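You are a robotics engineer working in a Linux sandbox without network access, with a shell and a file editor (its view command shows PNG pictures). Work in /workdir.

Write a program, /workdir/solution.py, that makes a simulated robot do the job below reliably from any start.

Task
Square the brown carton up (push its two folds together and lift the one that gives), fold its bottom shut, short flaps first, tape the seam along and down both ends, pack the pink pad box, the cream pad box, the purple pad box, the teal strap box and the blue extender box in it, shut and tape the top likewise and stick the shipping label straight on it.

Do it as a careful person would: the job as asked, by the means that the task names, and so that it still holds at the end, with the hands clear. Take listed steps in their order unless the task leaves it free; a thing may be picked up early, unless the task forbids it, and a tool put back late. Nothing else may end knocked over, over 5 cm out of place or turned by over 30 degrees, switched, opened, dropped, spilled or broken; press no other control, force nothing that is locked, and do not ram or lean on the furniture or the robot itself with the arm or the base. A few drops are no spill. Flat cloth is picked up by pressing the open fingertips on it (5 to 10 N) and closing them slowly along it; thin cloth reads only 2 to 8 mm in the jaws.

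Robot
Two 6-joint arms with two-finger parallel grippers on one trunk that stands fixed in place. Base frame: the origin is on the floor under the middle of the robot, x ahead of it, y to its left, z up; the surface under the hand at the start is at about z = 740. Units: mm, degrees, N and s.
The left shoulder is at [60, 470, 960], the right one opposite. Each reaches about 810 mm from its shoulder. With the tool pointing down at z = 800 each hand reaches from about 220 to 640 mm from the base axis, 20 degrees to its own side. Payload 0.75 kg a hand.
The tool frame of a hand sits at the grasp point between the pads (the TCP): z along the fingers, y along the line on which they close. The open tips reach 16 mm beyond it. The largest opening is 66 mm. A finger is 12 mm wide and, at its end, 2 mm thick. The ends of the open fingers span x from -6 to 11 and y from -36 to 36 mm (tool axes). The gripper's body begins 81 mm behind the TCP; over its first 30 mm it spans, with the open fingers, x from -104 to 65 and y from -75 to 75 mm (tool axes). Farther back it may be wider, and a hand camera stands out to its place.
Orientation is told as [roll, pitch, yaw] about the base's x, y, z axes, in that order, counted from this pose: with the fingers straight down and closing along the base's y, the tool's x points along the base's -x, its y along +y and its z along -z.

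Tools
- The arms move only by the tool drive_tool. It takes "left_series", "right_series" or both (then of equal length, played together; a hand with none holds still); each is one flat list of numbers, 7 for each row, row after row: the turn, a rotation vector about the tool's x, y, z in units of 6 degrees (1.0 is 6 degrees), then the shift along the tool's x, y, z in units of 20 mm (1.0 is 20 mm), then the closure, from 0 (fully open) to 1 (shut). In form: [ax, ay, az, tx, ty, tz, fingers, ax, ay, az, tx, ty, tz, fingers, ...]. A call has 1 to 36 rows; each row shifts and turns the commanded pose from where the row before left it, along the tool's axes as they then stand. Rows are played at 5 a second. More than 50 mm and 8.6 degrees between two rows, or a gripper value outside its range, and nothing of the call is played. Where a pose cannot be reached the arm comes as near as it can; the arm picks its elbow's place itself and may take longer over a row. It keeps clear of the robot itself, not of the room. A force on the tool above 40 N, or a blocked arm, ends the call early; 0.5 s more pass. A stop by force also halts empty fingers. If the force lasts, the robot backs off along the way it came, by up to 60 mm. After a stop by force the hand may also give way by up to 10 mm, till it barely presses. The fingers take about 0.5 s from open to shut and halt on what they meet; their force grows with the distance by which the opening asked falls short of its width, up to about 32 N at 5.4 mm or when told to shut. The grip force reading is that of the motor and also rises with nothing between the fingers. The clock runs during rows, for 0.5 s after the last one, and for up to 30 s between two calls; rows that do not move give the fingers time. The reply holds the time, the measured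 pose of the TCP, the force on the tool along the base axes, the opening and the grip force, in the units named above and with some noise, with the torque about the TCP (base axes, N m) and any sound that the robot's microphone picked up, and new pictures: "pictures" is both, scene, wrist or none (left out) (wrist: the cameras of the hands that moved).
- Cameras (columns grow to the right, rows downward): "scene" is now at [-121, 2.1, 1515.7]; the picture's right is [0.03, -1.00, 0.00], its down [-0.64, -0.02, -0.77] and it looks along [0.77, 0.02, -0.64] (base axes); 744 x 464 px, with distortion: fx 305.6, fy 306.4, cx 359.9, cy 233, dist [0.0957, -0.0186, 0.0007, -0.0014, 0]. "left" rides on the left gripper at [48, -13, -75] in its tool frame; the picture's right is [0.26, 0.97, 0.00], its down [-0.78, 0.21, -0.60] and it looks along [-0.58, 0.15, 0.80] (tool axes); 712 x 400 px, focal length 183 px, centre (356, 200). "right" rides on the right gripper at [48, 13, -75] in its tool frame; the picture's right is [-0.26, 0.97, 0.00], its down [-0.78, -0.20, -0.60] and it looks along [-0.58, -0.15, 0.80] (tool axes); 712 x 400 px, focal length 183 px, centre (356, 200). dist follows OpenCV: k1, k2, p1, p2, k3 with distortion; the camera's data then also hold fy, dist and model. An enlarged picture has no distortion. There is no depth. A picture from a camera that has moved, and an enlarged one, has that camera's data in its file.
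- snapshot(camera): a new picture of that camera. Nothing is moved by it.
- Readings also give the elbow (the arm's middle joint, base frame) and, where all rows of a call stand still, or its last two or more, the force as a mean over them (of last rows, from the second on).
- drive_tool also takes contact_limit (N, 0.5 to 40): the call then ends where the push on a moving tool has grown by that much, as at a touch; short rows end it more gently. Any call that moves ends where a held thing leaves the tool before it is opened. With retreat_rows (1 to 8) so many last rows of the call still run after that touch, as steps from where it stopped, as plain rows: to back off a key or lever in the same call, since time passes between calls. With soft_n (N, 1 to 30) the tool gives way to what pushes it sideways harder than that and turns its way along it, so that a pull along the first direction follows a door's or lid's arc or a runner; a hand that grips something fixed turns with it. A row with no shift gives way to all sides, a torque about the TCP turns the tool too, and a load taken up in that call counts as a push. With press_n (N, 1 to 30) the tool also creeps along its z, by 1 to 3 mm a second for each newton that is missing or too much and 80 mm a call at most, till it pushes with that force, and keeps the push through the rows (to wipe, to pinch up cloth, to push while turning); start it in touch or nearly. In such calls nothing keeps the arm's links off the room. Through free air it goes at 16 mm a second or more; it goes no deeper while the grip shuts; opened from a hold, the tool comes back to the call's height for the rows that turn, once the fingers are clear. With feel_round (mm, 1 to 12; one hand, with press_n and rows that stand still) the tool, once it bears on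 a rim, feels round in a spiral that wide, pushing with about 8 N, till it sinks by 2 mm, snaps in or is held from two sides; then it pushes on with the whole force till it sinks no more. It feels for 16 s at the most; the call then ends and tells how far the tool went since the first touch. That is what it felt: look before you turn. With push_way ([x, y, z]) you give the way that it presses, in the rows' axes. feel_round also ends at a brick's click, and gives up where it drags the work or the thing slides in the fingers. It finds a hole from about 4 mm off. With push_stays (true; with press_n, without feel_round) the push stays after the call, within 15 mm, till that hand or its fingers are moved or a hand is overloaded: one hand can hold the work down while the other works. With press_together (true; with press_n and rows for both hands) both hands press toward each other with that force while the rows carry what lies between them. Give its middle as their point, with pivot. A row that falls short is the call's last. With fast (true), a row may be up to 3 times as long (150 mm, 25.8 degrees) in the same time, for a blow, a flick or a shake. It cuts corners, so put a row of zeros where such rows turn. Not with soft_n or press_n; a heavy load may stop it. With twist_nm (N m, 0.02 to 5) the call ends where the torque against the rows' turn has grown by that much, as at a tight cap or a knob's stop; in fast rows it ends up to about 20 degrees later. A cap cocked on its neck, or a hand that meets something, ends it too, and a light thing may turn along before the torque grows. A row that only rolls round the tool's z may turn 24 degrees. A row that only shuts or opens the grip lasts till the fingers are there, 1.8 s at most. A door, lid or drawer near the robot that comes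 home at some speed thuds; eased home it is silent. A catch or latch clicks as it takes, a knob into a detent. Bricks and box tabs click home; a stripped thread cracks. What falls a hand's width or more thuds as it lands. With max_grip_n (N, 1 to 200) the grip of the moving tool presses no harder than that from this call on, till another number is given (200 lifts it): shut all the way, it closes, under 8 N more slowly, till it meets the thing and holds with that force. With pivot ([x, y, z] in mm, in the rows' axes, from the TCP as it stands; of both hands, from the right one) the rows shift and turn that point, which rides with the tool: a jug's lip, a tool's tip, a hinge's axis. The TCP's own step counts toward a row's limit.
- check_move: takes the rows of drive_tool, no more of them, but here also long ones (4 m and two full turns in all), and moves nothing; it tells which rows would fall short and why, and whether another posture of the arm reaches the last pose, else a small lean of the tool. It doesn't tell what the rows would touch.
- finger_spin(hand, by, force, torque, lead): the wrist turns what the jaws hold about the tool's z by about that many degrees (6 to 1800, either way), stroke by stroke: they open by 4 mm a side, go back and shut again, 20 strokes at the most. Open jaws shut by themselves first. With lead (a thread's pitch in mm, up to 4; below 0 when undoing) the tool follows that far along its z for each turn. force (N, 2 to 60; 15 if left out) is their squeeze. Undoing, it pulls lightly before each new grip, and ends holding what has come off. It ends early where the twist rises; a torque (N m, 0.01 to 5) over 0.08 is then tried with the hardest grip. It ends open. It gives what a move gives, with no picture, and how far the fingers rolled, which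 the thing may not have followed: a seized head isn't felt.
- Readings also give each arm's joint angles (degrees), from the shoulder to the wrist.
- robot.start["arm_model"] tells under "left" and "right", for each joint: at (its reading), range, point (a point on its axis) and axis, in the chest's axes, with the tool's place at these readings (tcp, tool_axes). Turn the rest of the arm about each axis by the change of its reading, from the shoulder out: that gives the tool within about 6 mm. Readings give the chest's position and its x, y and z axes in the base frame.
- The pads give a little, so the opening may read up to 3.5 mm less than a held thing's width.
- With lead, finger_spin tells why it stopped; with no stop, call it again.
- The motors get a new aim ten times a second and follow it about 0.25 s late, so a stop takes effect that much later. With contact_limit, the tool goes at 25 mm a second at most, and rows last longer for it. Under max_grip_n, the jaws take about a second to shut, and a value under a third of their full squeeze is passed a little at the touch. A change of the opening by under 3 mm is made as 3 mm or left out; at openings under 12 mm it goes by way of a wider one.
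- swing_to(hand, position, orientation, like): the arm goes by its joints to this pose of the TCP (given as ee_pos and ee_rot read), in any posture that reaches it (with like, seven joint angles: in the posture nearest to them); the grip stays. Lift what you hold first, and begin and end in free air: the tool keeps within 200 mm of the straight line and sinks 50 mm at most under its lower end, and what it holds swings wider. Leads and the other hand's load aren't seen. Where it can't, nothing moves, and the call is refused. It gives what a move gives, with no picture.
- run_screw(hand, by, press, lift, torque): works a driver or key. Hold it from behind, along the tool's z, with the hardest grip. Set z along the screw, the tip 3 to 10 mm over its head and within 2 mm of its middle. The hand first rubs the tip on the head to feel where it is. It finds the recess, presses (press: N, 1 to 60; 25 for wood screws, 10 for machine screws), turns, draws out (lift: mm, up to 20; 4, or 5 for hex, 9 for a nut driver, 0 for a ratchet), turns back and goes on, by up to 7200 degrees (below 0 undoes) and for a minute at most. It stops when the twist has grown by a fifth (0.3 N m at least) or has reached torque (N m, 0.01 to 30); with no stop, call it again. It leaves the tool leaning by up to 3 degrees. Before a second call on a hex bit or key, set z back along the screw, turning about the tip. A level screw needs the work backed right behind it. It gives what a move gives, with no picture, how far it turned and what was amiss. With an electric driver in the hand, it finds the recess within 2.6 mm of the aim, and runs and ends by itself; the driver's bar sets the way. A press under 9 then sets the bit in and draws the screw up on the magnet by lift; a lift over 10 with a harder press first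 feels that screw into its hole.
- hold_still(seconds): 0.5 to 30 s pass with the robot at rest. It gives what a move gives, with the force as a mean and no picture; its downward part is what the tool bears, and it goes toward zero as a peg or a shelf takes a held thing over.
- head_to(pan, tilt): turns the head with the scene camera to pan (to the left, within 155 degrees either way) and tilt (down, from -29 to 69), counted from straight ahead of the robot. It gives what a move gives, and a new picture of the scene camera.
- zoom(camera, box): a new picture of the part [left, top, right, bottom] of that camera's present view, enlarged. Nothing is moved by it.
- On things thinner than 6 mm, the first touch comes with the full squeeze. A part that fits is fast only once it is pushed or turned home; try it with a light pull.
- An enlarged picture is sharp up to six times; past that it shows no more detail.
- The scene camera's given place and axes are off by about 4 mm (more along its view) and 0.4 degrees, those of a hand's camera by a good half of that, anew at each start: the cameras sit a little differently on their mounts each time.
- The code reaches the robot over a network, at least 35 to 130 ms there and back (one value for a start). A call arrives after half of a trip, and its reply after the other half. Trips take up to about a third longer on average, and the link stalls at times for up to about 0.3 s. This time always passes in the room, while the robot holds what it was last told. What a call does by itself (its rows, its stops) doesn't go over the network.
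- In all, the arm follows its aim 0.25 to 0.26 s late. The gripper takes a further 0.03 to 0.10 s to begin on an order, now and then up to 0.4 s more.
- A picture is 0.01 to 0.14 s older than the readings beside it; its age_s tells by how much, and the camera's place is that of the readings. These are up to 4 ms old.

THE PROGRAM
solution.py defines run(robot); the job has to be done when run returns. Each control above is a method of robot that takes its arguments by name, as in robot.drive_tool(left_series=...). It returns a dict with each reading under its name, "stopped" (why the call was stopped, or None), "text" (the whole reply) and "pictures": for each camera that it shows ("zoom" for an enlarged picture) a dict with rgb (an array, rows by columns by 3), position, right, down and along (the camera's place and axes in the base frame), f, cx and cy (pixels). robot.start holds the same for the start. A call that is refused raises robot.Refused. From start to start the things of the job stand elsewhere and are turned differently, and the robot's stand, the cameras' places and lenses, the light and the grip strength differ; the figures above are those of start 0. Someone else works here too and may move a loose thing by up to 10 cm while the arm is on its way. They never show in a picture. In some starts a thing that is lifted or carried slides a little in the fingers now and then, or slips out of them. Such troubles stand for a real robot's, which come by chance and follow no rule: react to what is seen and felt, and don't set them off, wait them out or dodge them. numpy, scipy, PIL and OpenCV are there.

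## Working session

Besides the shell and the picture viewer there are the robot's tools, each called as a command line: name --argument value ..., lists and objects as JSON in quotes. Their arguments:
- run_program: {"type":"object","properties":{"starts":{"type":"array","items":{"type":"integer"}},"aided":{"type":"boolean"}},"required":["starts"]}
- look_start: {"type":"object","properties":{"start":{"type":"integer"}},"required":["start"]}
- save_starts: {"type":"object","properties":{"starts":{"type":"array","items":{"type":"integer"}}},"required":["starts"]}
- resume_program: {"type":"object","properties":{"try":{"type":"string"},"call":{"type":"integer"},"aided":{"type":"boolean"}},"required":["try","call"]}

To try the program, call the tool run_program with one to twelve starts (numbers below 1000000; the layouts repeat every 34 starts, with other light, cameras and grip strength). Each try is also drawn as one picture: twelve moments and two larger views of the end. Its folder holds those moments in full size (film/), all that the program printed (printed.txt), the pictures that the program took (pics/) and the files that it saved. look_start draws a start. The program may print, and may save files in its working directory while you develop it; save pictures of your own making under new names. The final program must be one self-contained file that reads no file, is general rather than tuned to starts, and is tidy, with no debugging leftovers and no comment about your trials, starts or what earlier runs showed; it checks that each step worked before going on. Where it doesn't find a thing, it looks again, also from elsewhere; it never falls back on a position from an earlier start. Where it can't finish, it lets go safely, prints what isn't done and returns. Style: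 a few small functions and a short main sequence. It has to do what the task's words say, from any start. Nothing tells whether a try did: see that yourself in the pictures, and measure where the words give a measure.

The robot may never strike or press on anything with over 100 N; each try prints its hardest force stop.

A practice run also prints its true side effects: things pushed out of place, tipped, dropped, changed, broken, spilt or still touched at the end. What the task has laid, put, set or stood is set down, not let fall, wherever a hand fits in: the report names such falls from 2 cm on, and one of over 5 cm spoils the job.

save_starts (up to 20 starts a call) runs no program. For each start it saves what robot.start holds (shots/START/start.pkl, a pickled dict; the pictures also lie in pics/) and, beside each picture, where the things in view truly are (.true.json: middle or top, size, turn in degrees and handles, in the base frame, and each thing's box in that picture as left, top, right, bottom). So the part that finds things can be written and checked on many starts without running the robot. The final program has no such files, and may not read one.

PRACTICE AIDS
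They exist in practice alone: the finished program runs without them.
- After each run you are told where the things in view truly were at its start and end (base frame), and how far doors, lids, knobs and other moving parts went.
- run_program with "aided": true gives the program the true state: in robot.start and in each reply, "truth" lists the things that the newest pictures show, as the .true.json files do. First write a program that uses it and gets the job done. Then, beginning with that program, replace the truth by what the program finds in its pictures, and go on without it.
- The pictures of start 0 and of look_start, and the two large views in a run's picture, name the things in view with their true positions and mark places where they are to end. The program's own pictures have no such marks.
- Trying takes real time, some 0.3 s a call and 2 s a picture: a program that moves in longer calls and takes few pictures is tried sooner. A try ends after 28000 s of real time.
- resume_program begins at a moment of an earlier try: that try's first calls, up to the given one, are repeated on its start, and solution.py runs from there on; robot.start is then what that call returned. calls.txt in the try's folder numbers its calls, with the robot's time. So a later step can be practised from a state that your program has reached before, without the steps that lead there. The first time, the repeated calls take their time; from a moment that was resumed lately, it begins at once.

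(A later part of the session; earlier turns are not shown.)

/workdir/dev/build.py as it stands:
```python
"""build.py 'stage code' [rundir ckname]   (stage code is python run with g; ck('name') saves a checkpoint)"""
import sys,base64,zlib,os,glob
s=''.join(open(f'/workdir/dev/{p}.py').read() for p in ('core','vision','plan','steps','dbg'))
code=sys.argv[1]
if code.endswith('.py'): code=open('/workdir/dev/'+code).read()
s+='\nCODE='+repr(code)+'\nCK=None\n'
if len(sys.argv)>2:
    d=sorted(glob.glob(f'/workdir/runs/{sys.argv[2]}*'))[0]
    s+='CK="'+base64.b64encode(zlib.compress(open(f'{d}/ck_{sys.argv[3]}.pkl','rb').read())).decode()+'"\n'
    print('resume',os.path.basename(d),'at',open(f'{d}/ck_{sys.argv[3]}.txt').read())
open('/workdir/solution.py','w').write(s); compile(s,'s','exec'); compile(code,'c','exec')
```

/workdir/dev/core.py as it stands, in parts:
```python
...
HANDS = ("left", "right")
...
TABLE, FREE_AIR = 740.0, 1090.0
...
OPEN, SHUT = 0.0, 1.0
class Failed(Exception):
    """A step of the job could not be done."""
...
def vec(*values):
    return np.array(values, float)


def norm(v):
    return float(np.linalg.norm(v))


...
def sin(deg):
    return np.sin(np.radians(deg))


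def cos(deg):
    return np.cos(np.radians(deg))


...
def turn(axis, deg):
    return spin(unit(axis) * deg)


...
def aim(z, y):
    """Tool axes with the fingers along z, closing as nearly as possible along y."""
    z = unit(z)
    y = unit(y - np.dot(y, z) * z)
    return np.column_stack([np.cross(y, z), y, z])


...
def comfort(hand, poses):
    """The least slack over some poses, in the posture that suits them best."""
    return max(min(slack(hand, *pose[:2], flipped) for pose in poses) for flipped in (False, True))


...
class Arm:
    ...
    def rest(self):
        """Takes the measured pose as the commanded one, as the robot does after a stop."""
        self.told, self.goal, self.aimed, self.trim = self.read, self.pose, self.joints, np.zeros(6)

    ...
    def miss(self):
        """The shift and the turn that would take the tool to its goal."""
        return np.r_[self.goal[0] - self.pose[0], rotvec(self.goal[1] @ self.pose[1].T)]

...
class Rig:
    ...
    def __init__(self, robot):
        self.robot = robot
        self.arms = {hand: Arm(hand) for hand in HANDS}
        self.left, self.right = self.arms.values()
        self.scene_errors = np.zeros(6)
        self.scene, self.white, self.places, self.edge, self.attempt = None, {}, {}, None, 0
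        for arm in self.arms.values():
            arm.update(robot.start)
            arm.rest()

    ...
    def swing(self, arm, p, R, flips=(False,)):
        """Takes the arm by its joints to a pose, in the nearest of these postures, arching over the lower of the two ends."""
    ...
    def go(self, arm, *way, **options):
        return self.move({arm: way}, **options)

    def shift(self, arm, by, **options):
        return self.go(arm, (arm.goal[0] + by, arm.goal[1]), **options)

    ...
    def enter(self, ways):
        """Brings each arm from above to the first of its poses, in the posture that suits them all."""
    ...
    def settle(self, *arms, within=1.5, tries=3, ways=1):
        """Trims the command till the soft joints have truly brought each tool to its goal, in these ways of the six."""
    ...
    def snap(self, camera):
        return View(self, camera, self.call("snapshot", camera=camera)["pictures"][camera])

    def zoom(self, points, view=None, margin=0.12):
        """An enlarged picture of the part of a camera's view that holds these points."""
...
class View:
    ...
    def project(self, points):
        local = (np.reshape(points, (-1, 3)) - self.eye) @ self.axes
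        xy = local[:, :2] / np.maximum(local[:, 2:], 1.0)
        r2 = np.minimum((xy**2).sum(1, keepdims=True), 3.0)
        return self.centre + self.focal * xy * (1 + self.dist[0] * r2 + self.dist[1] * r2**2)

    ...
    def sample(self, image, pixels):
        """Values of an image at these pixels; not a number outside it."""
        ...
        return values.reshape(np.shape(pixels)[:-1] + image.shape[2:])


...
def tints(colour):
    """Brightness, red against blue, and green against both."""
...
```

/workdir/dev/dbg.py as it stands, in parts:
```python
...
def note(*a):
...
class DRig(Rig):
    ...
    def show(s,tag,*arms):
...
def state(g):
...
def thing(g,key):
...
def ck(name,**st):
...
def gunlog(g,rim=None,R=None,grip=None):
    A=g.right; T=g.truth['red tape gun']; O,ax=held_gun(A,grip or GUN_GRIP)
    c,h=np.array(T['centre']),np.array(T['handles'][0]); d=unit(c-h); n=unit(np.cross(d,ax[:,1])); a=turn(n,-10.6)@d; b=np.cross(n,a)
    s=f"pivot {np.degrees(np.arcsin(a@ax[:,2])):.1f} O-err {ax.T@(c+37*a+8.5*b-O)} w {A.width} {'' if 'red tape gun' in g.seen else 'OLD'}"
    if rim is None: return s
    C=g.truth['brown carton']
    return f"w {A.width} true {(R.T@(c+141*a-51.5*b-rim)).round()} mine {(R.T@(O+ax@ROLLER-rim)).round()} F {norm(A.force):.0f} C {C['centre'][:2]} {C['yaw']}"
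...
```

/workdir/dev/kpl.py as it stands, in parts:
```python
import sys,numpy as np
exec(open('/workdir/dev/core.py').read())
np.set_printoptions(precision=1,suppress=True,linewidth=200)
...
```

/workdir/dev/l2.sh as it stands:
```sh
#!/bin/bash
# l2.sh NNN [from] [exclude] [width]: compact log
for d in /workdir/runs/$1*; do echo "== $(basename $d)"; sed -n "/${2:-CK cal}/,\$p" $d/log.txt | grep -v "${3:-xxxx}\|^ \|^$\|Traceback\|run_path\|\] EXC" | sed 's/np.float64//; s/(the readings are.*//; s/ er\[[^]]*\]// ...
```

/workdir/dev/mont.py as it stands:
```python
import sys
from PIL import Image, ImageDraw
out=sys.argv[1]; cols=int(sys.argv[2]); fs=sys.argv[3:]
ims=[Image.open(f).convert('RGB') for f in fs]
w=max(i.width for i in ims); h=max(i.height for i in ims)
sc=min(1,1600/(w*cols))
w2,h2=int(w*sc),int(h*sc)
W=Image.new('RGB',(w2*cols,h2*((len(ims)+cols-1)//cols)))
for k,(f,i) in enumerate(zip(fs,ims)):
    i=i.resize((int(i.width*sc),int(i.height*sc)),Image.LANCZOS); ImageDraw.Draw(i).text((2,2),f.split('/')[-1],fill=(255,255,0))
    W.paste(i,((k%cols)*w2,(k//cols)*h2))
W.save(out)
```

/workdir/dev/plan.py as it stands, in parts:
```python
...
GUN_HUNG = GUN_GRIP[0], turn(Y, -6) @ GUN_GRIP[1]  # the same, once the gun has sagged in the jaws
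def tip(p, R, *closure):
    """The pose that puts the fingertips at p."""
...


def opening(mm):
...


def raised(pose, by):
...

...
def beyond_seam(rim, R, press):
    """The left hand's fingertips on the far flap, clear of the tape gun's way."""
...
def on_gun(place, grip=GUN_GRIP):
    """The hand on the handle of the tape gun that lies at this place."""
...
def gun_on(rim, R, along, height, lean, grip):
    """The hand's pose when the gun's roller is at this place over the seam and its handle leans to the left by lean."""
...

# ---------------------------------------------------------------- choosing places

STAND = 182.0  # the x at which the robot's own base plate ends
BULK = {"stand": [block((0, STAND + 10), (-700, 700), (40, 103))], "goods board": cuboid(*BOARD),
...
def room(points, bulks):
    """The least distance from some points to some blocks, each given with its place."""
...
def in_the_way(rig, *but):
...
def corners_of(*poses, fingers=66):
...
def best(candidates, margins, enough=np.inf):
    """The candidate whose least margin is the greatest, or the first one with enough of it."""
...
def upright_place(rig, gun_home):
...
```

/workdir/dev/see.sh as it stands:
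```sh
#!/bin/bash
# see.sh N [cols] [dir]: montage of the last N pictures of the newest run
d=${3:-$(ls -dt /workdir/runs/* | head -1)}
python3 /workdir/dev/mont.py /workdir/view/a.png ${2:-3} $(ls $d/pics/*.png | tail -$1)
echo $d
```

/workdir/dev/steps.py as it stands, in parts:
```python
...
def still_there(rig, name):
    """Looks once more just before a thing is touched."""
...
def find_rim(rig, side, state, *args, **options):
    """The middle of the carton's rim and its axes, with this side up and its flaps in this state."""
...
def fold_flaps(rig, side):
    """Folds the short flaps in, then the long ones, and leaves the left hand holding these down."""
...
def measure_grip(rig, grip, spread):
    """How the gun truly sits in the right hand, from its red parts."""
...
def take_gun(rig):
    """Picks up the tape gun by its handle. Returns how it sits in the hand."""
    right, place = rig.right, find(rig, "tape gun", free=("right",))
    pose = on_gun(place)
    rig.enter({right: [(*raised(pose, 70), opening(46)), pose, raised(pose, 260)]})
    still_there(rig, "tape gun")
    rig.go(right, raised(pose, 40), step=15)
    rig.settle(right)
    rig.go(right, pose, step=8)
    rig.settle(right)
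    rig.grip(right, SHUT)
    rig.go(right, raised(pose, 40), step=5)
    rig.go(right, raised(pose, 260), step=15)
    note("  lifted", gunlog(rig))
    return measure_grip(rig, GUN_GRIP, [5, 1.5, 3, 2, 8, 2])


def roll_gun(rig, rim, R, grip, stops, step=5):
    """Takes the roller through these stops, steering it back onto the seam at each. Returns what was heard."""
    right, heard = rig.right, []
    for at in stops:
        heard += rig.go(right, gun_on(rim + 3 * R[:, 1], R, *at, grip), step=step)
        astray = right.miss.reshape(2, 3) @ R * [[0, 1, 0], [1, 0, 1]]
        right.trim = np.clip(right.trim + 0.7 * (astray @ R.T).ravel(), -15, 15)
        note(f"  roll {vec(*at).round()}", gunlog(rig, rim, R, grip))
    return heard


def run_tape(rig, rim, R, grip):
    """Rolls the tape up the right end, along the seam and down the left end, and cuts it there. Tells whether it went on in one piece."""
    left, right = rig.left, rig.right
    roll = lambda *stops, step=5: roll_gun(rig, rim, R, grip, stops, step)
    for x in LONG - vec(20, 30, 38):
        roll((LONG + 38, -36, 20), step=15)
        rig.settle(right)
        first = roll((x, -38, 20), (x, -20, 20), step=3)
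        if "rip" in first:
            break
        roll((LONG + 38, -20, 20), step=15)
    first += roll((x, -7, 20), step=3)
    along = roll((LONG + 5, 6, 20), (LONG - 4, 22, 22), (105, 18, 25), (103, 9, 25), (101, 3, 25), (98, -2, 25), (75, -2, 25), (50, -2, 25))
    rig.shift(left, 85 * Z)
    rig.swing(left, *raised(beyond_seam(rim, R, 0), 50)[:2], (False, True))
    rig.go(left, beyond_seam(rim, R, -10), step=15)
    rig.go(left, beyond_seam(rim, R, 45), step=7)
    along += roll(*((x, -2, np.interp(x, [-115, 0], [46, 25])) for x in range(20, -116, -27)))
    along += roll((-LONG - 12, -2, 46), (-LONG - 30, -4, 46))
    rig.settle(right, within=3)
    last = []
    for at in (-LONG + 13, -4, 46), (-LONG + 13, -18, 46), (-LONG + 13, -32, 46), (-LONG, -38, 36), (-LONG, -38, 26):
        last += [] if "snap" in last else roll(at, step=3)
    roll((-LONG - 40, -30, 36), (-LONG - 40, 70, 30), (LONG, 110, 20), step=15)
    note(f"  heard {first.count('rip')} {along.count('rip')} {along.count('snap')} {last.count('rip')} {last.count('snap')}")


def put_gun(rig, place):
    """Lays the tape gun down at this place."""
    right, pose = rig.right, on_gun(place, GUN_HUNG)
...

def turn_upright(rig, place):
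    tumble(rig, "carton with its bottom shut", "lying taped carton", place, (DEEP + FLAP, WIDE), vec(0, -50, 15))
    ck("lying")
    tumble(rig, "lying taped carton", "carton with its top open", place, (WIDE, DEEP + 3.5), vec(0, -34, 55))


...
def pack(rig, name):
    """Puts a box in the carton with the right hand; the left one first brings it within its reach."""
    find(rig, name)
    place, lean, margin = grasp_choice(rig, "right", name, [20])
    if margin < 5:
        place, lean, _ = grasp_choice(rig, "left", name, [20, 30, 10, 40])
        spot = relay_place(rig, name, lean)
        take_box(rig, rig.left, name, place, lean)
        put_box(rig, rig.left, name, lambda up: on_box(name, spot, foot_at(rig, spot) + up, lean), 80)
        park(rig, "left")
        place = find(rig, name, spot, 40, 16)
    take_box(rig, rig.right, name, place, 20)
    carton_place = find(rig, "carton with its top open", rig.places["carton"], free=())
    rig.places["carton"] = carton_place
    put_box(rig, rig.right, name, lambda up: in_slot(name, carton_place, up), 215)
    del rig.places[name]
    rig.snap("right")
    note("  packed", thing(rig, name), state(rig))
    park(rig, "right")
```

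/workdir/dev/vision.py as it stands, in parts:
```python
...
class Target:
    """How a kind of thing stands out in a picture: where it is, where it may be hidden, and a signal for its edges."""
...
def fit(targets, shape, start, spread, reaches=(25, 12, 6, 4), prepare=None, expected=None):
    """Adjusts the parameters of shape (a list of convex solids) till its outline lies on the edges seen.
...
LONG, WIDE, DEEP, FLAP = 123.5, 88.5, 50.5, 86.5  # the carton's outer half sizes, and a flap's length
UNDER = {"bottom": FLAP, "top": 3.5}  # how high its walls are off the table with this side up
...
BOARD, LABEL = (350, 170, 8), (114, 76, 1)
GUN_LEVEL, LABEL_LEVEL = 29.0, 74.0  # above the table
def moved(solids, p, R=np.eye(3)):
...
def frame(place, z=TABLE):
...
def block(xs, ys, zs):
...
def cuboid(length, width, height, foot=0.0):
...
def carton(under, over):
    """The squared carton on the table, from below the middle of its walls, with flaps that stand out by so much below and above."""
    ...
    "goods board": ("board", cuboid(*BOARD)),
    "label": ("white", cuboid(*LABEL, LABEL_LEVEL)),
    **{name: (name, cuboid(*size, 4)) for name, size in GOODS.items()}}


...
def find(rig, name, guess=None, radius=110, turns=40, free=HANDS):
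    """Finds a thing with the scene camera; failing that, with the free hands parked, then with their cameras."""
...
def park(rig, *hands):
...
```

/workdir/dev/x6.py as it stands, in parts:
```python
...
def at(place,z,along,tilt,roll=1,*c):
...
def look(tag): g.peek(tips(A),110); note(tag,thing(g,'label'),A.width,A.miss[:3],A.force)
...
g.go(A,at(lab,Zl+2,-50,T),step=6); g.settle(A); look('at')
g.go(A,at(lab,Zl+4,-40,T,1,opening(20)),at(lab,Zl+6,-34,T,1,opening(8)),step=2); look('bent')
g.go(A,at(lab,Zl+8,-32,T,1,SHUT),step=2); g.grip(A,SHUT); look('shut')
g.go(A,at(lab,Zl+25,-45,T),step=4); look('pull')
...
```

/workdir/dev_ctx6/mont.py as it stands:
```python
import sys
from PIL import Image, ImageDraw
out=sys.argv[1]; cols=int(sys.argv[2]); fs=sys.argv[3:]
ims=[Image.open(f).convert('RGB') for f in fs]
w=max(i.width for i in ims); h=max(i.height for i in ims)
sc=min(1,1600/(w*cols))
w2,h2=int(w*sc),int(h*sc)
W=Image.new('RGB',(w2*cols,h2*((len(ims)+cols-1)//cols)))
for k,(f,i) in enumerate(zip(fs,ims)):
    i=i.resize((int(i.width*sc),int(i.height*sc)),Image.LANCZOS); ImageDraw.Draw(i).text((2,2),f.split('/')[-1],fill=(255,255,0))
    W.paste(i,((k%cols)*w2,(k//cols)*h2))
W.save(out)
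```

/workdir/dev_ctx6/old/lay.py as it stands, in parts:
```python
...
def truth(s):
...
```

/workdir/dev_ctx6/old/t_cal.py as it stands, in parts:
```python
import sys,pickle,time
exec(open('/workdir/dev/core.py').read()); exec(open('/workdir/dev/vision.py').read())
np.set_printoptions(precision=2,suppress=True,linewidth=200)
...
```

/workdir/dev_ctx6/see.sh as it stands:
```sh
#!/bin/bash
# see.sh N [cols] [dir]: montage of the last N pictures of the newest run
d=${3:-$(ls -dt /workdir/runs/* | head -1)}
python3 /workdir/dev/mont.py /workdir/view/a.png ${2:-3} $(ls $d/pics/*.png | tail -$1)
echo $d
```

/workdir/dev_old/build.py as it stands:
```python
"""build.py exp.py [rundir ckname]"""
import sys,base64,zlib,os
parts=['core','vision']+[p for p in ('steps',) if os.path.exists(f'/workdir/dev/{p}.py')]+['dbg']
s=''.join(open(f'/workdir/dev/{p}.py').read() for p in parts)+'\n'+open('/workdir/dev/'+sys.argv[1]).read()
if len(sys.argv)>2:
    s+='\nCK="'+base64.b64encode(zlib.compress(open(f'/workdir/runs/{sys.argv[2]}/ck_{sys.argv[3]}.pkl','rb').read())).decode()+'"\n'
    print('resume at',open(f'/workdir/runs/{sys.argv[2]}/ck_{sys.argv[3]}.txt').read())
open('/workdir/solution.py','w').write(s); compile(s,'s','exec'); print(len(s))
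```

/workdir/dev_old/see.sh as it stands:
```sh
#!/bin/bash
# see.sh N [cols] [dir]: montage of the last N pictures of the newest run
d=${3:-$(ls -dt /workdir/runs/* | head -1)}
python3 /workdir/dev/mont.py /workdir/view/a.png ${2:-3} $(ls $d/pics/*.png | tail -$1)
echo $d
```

View /workdir/view/a.png

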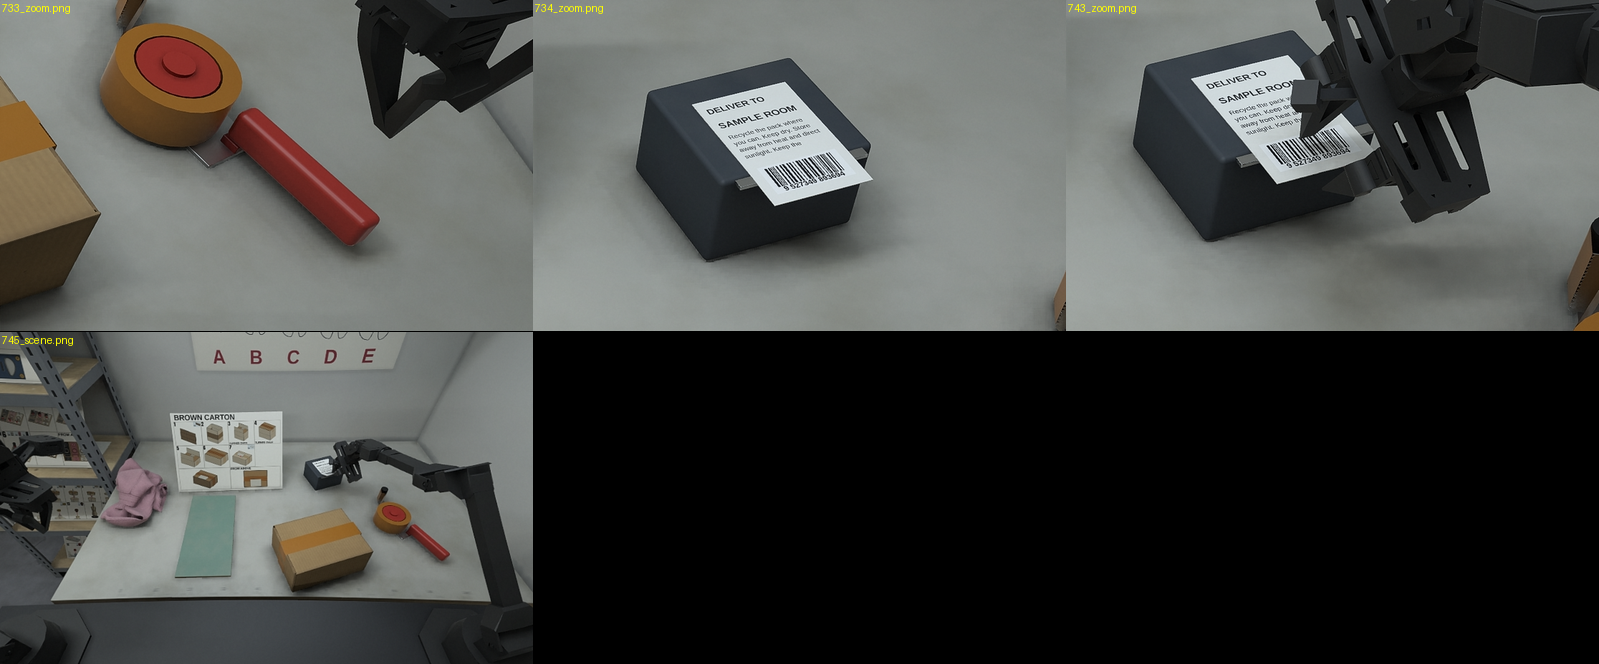

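```bash
cd /workdir && python3 - <<'E'
p='dev/x6.py'; s=open(p).read()
s=s.replace("g.go(A,at(lab,Zl+4,-40,T,1,opening(20)),at(lab,Zl+6,-34,T,1,opening(8)),step=2); look('bent')","g.go(A,at(lab,Zl+6,-35,T),step=3); look('bent')")
s=s.replace("g.go(A,at(lab,Zl+8,-32,T,1,SHUT),step=2); g.grip","g.grip")
open(p,'w').write(s)
E
python3 dev/build.py x6.py 068 taped2
```

```text
resume 068_start5 at 672 1048.4
```

resume_program --try "068_start5" --call 672 --aided true

```text
start 5: the program ran to its end; ended at 1069 s after 18 calls; force stops 0; side effects: order label is still touched; picture: runs/072_start5/film.png
truly, at the start (base frame, mm): brown carton middle [427.0, -69.0, 742.0], turned -77.0 degrees; pink pad box middle [396.0, 121.0, 767.0], turned -177.0 degrees; brown carton inside top [383.0, -79.0, 828.0], turned -77.0 degrees; cream pad box middle [541.0, 123.0, 767.0], turned 178.0 degrees; purple pad box middle [350.0, 206.0, 767.0], turned -179.0 degrees; teal strap box middle [473.0, 208.0, 764.0], turned -176.0 degrees; blue extender box middle [584.0, 210.0, 764.0], turned 177.0 degrees; shipping label middle [717.0, -289.0, 815.0], turned -70.0 degrees; goods board middle [465.0, 165.0, 744.0], turned 91.0 degrees; brown carton back bottom flap middle [372.0, -256.0, 752.0], turned to 0.0 degrees (shut 90.0, open 0.0); brown carton back wall middle [464.0, -235.0, 752.0], turned to 178.0 degrees (shut 90.0, open 0.0); brown carton front bottom flap middle [335.0, -90.0, 742.0], turned to 0.0 degrees (shut 90.0, open 0.0); brown carton left bottom flap middle [331.0, -55.0, 749.0], turned to 0.0 degrees (shut 90.0, open 0.0); brown carton left wall middle [419.0, -35.0, 749.0], turned to 2.0 degrees (shut 90.0, open 0.0); brown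 carton back top flap middle [555.0, -215.0, 752.0], turned to 0.0 degrees (shut 90.0, open 0.0); brown carton front top flap middle [518.0, -49.0, 742.0], turned to 0.0 degrees (shut 90.0, open 0.0)
truly, at the end (base frame, mm): shipping label middle [643.0, -314.0, 916.0], turned -69.0 degrees; label feeder middle [741.0, -279.0, 777.0], turned -70.0 degrees; brown carton right top flap middle [389.0, -270.0, 839.0], turned to 90.0 degrees (shut 90.0, open 0.0); red tape gun middle [479.0, -502.0, 769.0], turned 25.0 degrees; brown carton front top flap middle [405.0, -182.0, 843.0], turned to 90.3 degrees (shut 90.0, open 0.0); brown carton back top flap middle [322.0, -208.0, 843.0], turned to 90.2 degrees (shut 90.0, open 0.0); brown carton left top flap middle [338.0, -121.0, 839.0], turned to 90.0 degrees (shut 90.0, open 0.0); brown carton back wall middle [281.0, -222.0, 792.0], turned to 89.4 degrees (shut 90.0, open 0.0); brown carton left wall middle [325.0, -80.0, 792.0], turned to 90.6 degrees (shut 90.0, open 0.0)
truly, parts that move: brown carton back bottom flap turns from 90 (shut) to 0 (open) degrees: 0 at the start, 0 to 0 on the way, 0 at the end; brown carton back wall turns from 90 (shut) to 0 (open) degrees: 178 at the start, 89.4 to 178 on the way, 89.4 at the end; brown carton front bottom flap turns from 90 (shut) to 0 (open) degrees: 0 at the start, 0 to 0 on the way, 0 at the end; brown carton left bottom flap turns from 90 (shut) to 0 (open) degrees: 0 at the start, 0 to 0 on the way, 0 at the end; brown carton left wall turns from 90 (shut) to 0 (open) degrees: 2 at the start, 2 to 90.6 on the way, 90.6 at the end; brown carton back top flap turns from 90 (shut) to 0 (open) degrees: 0 at the start, 0 to 90.2 on the way, 90.2 at the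 end; brown carton front top flap turns from 90 (shut) to 0 (open) degrees: 0 at the start, 0 to 90.3 on the way, 90.3 at the end; brown carton right top flap turns from 90 (shut) to 0 (open) degrees: 90 at the start, 90 to 90 on the way, 90 at the end
```

```bash
cd /workdir; dev/l2.sh 072 locate; dev/see.sh 6 3
```

```text
== 072_start5
[673] locate label scene [721.5 -294.6 19.8] score 0.81 match 0.93
[680] at [717, -289, 815] yaw -70 tilt 0 [741, -279, 777] yaw -70 tilt 0 35.5 [-0. 0.7 0.6] [4. 0.1 4.7]
[682] bent [717, -289, 815] yaw -70 tilt 0 [741, -279, 777] yaw -70 tilt 0 36.3 [3.3 1.8 4.3] [-28.5 -6.4 1.1]
[684] shut [726, -285, 832] yaw -69 tilt 0 [741, -279, 777] yaw -70 tilt 0 0 [-4.6 -1.1 -12.3] [-12.2 -1.6 5.7]
[686] pull [710, -289, 832] yaw -69 tilt 0 [741, -279, 777] yaw -70 tilt 0 0 [0.9 -0.5 4.9] [23.1 4.9 -4.8]
[688] pull2 [682, -300, 848] yaw -69 tilt 36 [741, -279, 777] yaw -70 tilt 0 0 [1. 1.4 4.1] [15.7 1.2 -8.2]
[690] up [643, -314, 916] yaw -69 tilt 39 [741, -279, 777] yaw -70 tilt 0 0 [-0.3 1.4 3.1] [15.1 2.9 -4.4]
/workdir/runs/072_start5
```

View /workdir/view/a.png

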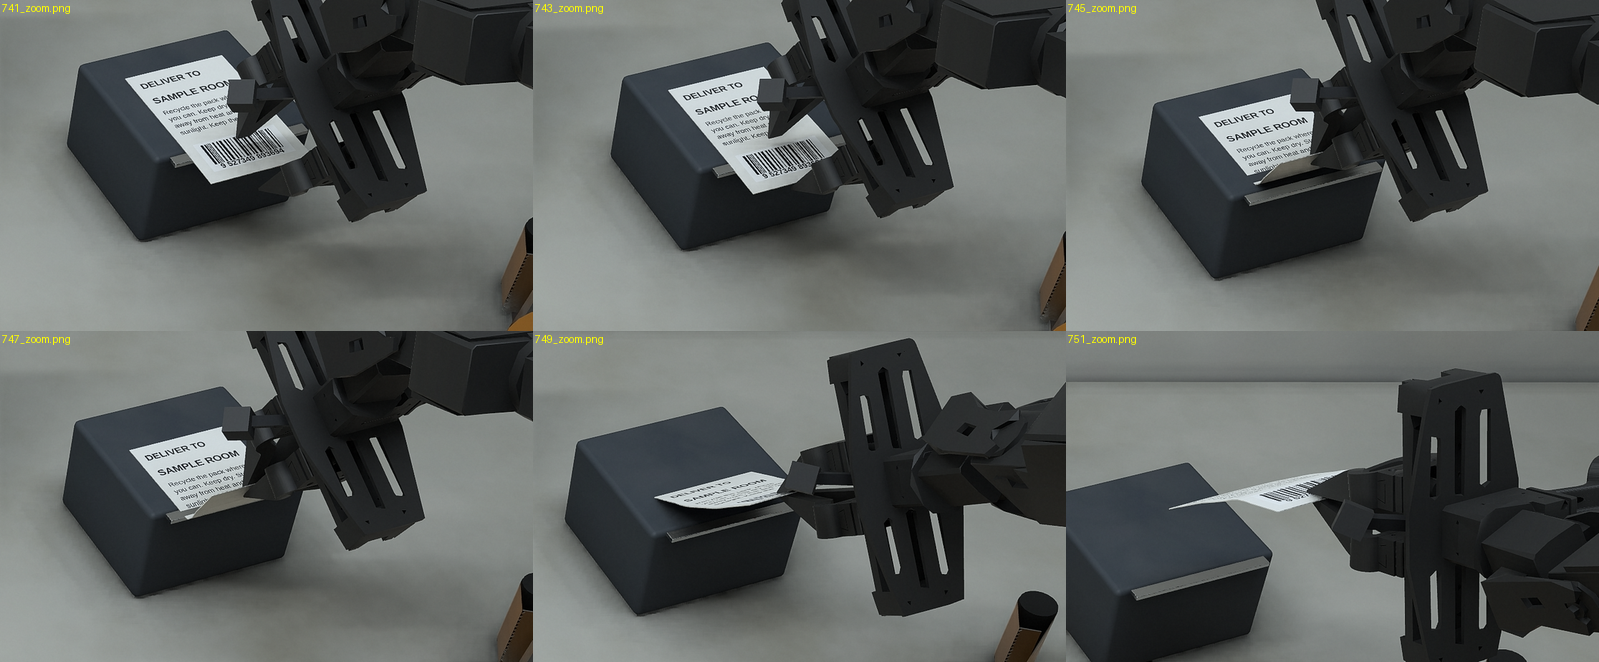

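```bash
cd /workdir && python3 - <<'E'
p='dev/plan.py'; s=open(p).read()
s=s.replace('''

# ---------------------------------------------------------------- choosing places''','''

def on_label(place, level, along, up, tilt, gap=0.0):
    """Fingers above and below the near end of a label, pointing along it and down by tilt. The lower tip is at along and up."""
    middle, R = frame(place, level)
    axes = R @ aim(vec(cos(tilt), 0, -sin(tilt)), Z)
    return tip(middle + R @ vec(along, 0, up) + gap / 2 * axes[:, 1], axes, opening(gap))


def rubbing(rim, R, along, across, up):
    """The right hand's shut fingertips on the carton's top, so slanted that they slide."""
    return tip(rim + R @ vec(along, across, 3.5 + up), R @ turn(Z, 110) @ aim(vec(sin(35), 0, -cos(35)), Y), SHUT)


# ---------------------------------------------------------------- choosing places''')
s+='''

def label_tilt(rig):
    """The flattest tilt at which the right hand gets at the label past the carton."""
    def margins(tilt):
        poses = [on_label(rig.places["label"], TABLE + LABEL_LEVEL, along, -6, tilt, 36) for along in (-68, -43)]
        yield room(corners_of(*poses, fingers=36), in_the_way(rig, "label") + [(carton(3.5, 3.5), rig.places["carton"])])
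        yield comfort("right", poses)

    return best(range(25, 70, 5), margins, 12)
'''
open(p,'w').write(s)

p='dev/steps.py'; s=open(p).read()
old=s[s.index("def roll_gun("):s.index("def turn_upright(")]
new='''def roll_gun(rig, rim, R, grip, stops, step=5):
    """Takes the roller through these stops, steering it back onto the seam at each. Returns what was heard."""
    right, heard = rig.right, []
    for at in stops:
        try:
            heard += rig.go(right, gun_on(rim + 3 * R[:, 1], R, *at, grip), step=step)
        except Failed:
            if right.width < 12:
                raise
        astray = right.miss.reshape(2, 3) @ R * [[0, 1, 0], [1, 0, 1]]
        right.trim = np.clip(right.trim + 0.7 * (astray @ R.T).ravel(), -15, 15)
        note(f"  roll {vec(*at).round()}", gunlog(rig, rim, R, grip))
    return heard


def run_tape(rig, rim, R, grip):
    """Rolls the tape up the right end, along the seam and down the left end, and cuts it there. Tells whether all that was heard."""
    left, right = rig.left, rig.right
    roll = lambda *stops, step=5: roll_gun(rig, rim, R, grip, stops, step)
    for x in LONG - vec(20, 30, 38):
        roll((LONG + 38, -36, 20), step=15)
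        rig.settle(right)
        first = roll((x, -38, 20), (x, -20, 20), step=3)
        if "rip" in first:
            break
        roll((LONG + 38, -20, 20), step=15)
    else:
        return False
    along = roll((x, -7, 20), step=3)
    along += roll((LONG + 5, 6, 20), (LONG - 4, 22, 22), (105, 18, 25), (103, 9, 25), (101, 3, 25), (98, -2, 25), (75, -2, 25), (50, -2, 25))
    rig.shift(left, 85 * Z)
    rig.swing(left, *raised(beyond_seam(rim, R, 0), 50)[:2], (False, True))
    rig.go(left, beyond_seam(rim, R, -10), step=15)
    rig.go(left, beyond_seam(rim, R, 45), step=7)
    along += roll(*((x, -2, np.interp(x, [-115, 0], [46, 25])) for x in range(20, -116, -27)))
    along += roll((-LONG - 12, -2, 46), (-LONG - 30, -4, 46))
    rig.settle(right, within=3)
    last = []
    for at in (13 - LONG, -4, 46), (13 - LONG, -18, 46), (13 - LONG, -32, 46), (-LONG, -38, 36), (-LONG, -38, 26):
        last += [] if "snap" in last else roll(at, step=3)
    roll((-LONG - 40, -30, 36), (-LONG - 40, 70, 30), (LONG + 45, 110, 20), step=15)
    note(f"  sounds {LONG - x} {first.count('rip')} {along.count('rip')} {along.count('snap')} {last.count('rip')} {last.count('snap')}")
    return "snap" not in along and "rip" in last and "snap" in last


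def seam_covered(rig, rim, R):
    points = rim + block(range(-110, 111, 20), (-7, 7), (3.5,)) @ R.T
    view = rig.zoom(points, margin=0.3)
    warm = view.sample(tints(view.colour)[1], view.project(points))
    note("  warm", np.round(warm.min(), 2), np.round(warm.max(), 2))
    return (warm > 0.92).all()


def put_gun(rig, place):
    """Lays the tape gun down at this place."""
    right, pose = rig.right, on_gun(place, GUN_HUNG)
    rig.enter({right: [raised(pose, 220), pose]})
    pose = on_gun(place, measure_grip(rig, GUN_HUNG, [5, 1.5, 3, 2, 8, 2]))
    rig.go(right, raised(pose, 25), step=15)
    rig.settle(right)
    rig.go(right, raised(pose, -3), step=5)
    note("  down", gunlog(rig), thing(rig, "tape gun"))
    rig.grip(right, opening(46))
    rig.shift(right, 70 * Z)
    park(rig, "right")
    find(rig, "tape gun", place, 60, free=("right",))


def tape_seam(rig, rim, R):
    """Takes the gun and tapes the seam that the left hand holds shut, once more if the strip is not whole."""
    grip = attempt(rig, take_gun, hands=("right",))
    stroke = (LONG + 45, 40, 20), (LONG + 30, -42, 20), (30, 12, 25), (-LONG, 12, 45), (-LONG - 15, -30, 45)
    for _ in range(3):
        rig.enter({rig.right: [gun_on(rim, R, *at, grip) for at in stroke]})
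        grip = measure_grip(rig, grip, [5, 1.5, 0.4, 1, 8, 2])
        if run_tape(rig, rim, R, grip) and seam_covered(rig, rim, R):
            rig.shift(rig.left, 85 * Z)
            return park(rig, "left")
    raise Failed("the tape does not stick all along")


def close_bottom(rig):
    rim, R = fold_flaps(rig, "bottom")
    ck("held", rim=rim, R=R)
    tape_seam(rig, rim, R)
    put_gun(rig, vec(480, min(rig.gun_home[1], -560), 5))


def close_top(rig):
    rim, R = fold_flaps(rig, "top")
    ck("held2", rim=rim, R=R)
    tape_seam(rig, rim, R)
    put_gun(rig, rig.gun_home)


'''
s=s.replace(old,new)
s=s.replace('''def turn_upright(rig, place):
''','''def turn_upright(rig):
    place = upright_place(rig, rig.gun_home)
''')
s=s.replace('''    rig.grip(right, SHUT)
    rig.go(right, raised(pose, 40), step=5)''','''    rig.grip(right, SHUT)
    rig.gun_home = place if rig.gun_home is None else rig.gun_home
    rig.go(right, raised(pose, 40), step=5)''')
s=s.replace('''    rig.snap("right")
    note("  packed", thing(rig, name), state(rig))
''','''    note("  packed", thing(rig, name), state(rig))
''')
s+='''

# ---------------------------------------------------------------- labelling

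def hanging_label(arm, values):
    """The label in this hand: how it is shifted and turned between the fingers, and how far it droops."""
    along, across, twist, droop = values
    stiff = block((-38, 38), (0, 0.5), (-38, 0))
    limp = block((-38, 38), (0, 0.5), (0, 76)) @ turn(X, droop).T
    p, R = arm.pose
    return moved([stiff, limp], p + R @ vec(across, 0, 35 + along), R @ turn(Y, twist))


def take_label(rig):
    """Pinches the label's free end and draws it off the feeder."""
    right, place = rig.right, find(rig, "label")
    tilt = label_tilt(rig)
    at = lambda along, up, gap: on_label(place, TABLE + LABEL_LEVEL, along, up, tilt, gap)
    rig.enter({right: [at(-70, 25, 36), at(-43, -6, 36)]})
    still_there(rig, "label")
    rig.go(right, at(-68, -6, 36), step=10)
    rig.settle(right)
    rig.go(right, at(-43, -6, 36), step=4)
    rig.settle(right, within=2.5, tries=1)
    rig.grip(right, SHUT)
    rig.go(right, at(-50, 30, 0), at(-65, 90, 0), step=5)
    note("  label", tilt, thing(rig, "label"))


def lay_label(rig, rim, R):
    """Lays the held label lengthwise on the near flap, far end first, and slips the fingers off it."""
    right, spot = rig.right, rig.places["carton"] + R @ vec(0, -42, 180)
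    at = lambda along, up, gap=0: on_label(spot, rim[2] + 3.5, along, up, 25, gap)
    rig.enter({right: [at(-15, 90), at(-38, 0), at(-100, 0)]})
    rig.settle(right)
    expected = vec(0, 0, 0, 15)
    target = Target(rig.zoom(np.vstack(hanging_label(right, expected)), margin=0.5), "white")
    values, (match,) = fit([target], lambda v: hanging_label(right, v), expected, [6, 5, 6, 5], (45, 25, 12, 6, 4))
    note(f"  hanging {values} {match:.2f}", thing(rig, "shipping"))
    if match < 0.45:
        raise Failed("the label is not in the hand")
    slip = turn(Y, -values[2])
    held = lambda p, axes, closure: (p + axes @ (35 * Z - slip @ vec(values[1], 0, 35 + values[0])), axes @ slip, closure)
    rig.go(right, held(*at(-15, 75)))
    rig.settle(right)
    rig.go(right, held(*at(-15, 55)), held(*at(-29, 30)), held(*at(-38, 5)), step=4)
    rig.grip(right, opening(10))
    rig.go(right, held(*at(-85, 5, 10)), step=3)
    rig.go(right, held(*at(-110, 60, 10)), step=10)
    park(rig, "right")


def stick_label(rig):
    rim, R = find_rim(rig, "top", "shut")
    take_label(rig)
    lay_label(rig, rim, R)


def rub_label(rig):
    """Rubs the label down all over, and checks that it sits straight."""
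    rim, R = find_rim(rig, "top", "shut")
    place = find(rig, "stuck label", rig.places["carton"] + R @ vec(0, -42, 0), 60, 24)
    x, y, skew = R.T @ (place - rig.places["carton"])
    strokes = [rubbing(rim, R, x + along, y + across, -7) for along, across in (
        (0, 0), (-50, 0), (50, 0), (50, 26), (-50, 26), (-50, -26), (50, -26))]
    rig.enter({rig.right: [raised(strokes[0], 40), *strokes]})
    rig.go(rig.right, *strokes, step=6)
    rig.show(f"  rubbed {x:.0f} {y:.0f} {skew:.1f} {thing(rig, 'shipping')} {state(rig)}", rig.right)
    rig.shift(rig.right, 60 * Z)
    park(rig, "right")
    find(rig, "stuck label", place, 40, 16)
    if abs(skew) > 6:
        print(f"The label sits {abs(skew):.0f} degrees askew.")


# ---------------------------------------------------------------- the job

def let_go(rig, hands=HANDS):
    """Takes the hands away, after setting down what they hold."""
    for hand in hands:
        arm = rig.arms[hand]
        arm.rest()
        rig.grip(arm, OPEN, max_grip_n=200)
        rig.shift(arm, 40 * Z - 25 * arm.goal[1][:, 2], step=10)
    park(rig, *hands)


def attempt(rig, step, *args, hands=HANDS, tries=3):
    """Does a step; where it fails, lets go and begins it again."""
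    for rig.attempt in range(tries):
        try:
            return step(rig, *args)
        except Failed as failure:
            print(f"{step.__name__}: {failure}")
            note("FAILED", step.__name__, failure, state(rig)); rig.snap("scene")
            let_go(rig, hands)
    raise Failed(f"{step.__name__} did not work")
'''
open(p,'w').write(s)
p='dev/vision.py'; s=open(p).read()
s=s.replace('''    "label": ("white", cuboid(*LABEL, LABEL_LEVEL)),
''','''    "label": ("white", cuboid(*LABEL, LABEL_LEVEL)),
    "stuck label": ("white", cuboid(*LABEL, UNDER["top"] + 2 * DEEP + 1)),
''')
open(p,'w').write(s)
p='dev/core.py'; s=open(p).read()
s=s.replace("self.scene, self.white, self.places, self.edge, self.attempt = None, {}, {}, None, 0","self.white, self.places, self.attempt = {}, {}, 0\n        self.scene = self.edge = self.gun_home = None")
open(p,'w').write(s)
p='dev/dbg.py'; s=open(p).read()
s=s.replace("    A=g.right; T=g.truth['red tape gun']","    if 'red tape gun' not in g.truth: return f'w {g.right.width} F {norm(g.right.force):.0f} miss {g.right.miss[:3]@R if rim is not None else 0}'\n    A=g.right; T=g.truth['red tape gun']")
open(p,'w').write(s)
E
cat > dev/x6.py <<'E'
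stick_label(g); rub_label(g)
E
python3 dev/build.py x6.py 068 taped2
```

```text
resume 068_start5 at 672 1048.4
```

resume_program --try "068_start5" --call 672 --aided true

```text
start 5: the program ran to its end; ended at 1115 s after 42 calls; force stops 0; side effects: order label is still touched; picture: runs/073_start5/film.png
truly, at the start (base frame, mm): brown carton middle [427.0, -69.0, 742.0], turned -77.0 degrees; pink pad box middle [396.0, 121.0, 767.0], turned -177.0 degrees; brown carton inside top [383.0, -79.0, 828.0], turned -77.0 degrees; cream pad box middle [541.0, 123.0, 767.0], turned 178.0 degrees; purple pad box middle [350.0, 206.0, 767.0], turned -179.0 degrees; teal strap box middle [473.0, 208.0, 764.0], turned -176.0 degrees; blue extender box middle [584.0, 210.0, 764.0], turned 177.0 degrees; shipping label middle [717.0, -289.0, 815.0], turned -70.0 degrees; goods board middle [465.0, 165.0, 744.0], turned 91.0 degrees; brown carton back bottom flap middle [372.0, -256.0, 752.0], turned to 0.0 degrees (shut 90.0, open 0.0); brown carton back wall middle [464.0, -235.0, 752.0], turned to 178.0 degrees (shut 90.0, open 0.0); brown carton front bottom flap middle [335.0, -90.0, 742.0], turned to 0.0 degrees (shut 90.0, open 0.0); brown carton left bottom flap middle [331.0, -55.0, 749.0], turned to 0.0 degrees (shut 90.0, open 0.0); brown carton left wall middle [419.0, -35.0, 749.0], turned to 2.0 degrees (shut 90.0, open 0.0); brown carton back top flap middle [555.0, -215.0, 752.0], turned to 0.0 degrees (shut 90.0, open 0.0); brown carton front top flap middle [518.0, -49.0, 742.0], turned to 0.0 degrees (shut 90.0, open 0.0)
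truly, at the end (base frame, mm): brown carton middle [458.0, -190.0, 792.0], turned -70.0 degrees; shipping label middle [335.0, -235.0, 845.0], turned 21.0 degrees; brown carton back top flap middle [335.0, -233.0, 843.0], turned to 90.1 degrees (shut 90.0, open 0.0); brown carton back wall middle [294.0, -248.0, 792.0], turned to 89.4 degrees (shut 90.0, open 0.0); brown carton right top flap middle [404.0, -293.0, 839.0], turned to 89.9 degrees (shut 90.0, open 0.0); brown carton front top flap middle [417.0, -205.0, 843.0], turned to 90.2 degrees (shut 90.0, open 0.0); brown carton left top flap middle [348.0, -146.0, 839.0], turned to 89.9 degrees (shut 90.0, open 0.0); brown carton right wall middle [418.0, -334.0, 792.0], turned to 90.6 degrees (shut 90.0, open 0.0); brown carton left wall middle [334.0, -105.0, 792.0], turned to 90.6 degrees (shut 90.0, open 0.0); red tape gun middle [479.0, -502.0, 769.0], turned 25.0 degrees; label feeder middle [741.0, -279.0, 777.0], turned -70.0 degrees; goods board middle [465.0, 165.0, 744.0], turned 91.0 degrees
truly, parts that move: brown carton back bottom flap turns from 90 (shut) to 0 (open) degrees: 0 at the start, 0 to 0 on the way, 0 at the end; brown carton back wall turns from 90 (shut) to 0 (open) degrees: 178 at the start, 89.4 to 178 on the way, 89.4 at the end; brown carton front bottom flap turns from 90 (shut) to 0 (open) degrees: 0 at the start, 0 to 0 on the way, 0 at the end; brown carton left bottom flap turns from 90 (shut) to 0 (open) degrees: 0 at the start, 0 to 0 on the way, 0 at the end; brown carton left wall turns from 90 (shut) to 0 (open) degrees: 2 at the start, 2 to 90.6 on the way, 90.6 at the end; brown carton back top flap turns from 90 (shut) to 0 (open) degrees: 0 at the start, 0 to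 90.2 on the way, 90.1 at the end; brown carton front top flap turns from 90 (shut) to 0 (open) degrees: 0 at the start, 0 to 90.3 on the way, 90.2 at the end; brown carton right top flap turns from 90 (shut) to 0 (open) degrees: 90 at the start, 89.9 to 90 on the way, 89.9 at the end
EXC Failed('a move was cut short: out of reach')
```

```bash
cd /workdir; dev/l2.sh 073 locate; dev/see.sh 6 3
```

```text
== 073_start5
[673] locate carton with its top shut scene [364.1 -197.2 -71.2] score 0.92 match 0.74
[674] locate label scene [721.5 -294.6 19.8] score 0.80 match 0.91
[674] best 18 25
[680] locate label scene [721.6 -294.6 19.9] score 0.82 match 0.85
[686] label 25 [683, -303, 877] yaw -70 tilt 39 [741, -279, 777] yaw -70 tilt 0
[696] hanging [1.4 -0.3 0.5 15.8] 0.93 [318, -194, 912] yaw 20 tilt 40
[708] locate carton with its top shut scene [364.4 -198.6 -70.8] score 0.76 match 0.72
[709] locate stuck label scene [325.6 -212.6 -70.4] score 0.87 match 1.00
[713] ! drive_tool ["right hand out of reach, approached as far as the arm can: row 31 (row 31: the arm can't take that pose from this posture; short by 4 mm and 0 degrees)"]
[713] at exc L p[217.8 402.1 1100.4] e[-2.2 2.1 0.4] F[1. -0. 0.] w23.7 R p[330.1 -242.1 863.5] e[0. 0. 0.] F[6. 12. 2.] w0
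[713] C [458, -190, 792] -70 tilt 90 back.t=90 back.wall=89 front.t=90 left.t=90 left.wall=91 right.t=90 right.wall=91
/workdir/runs/073_start5
```

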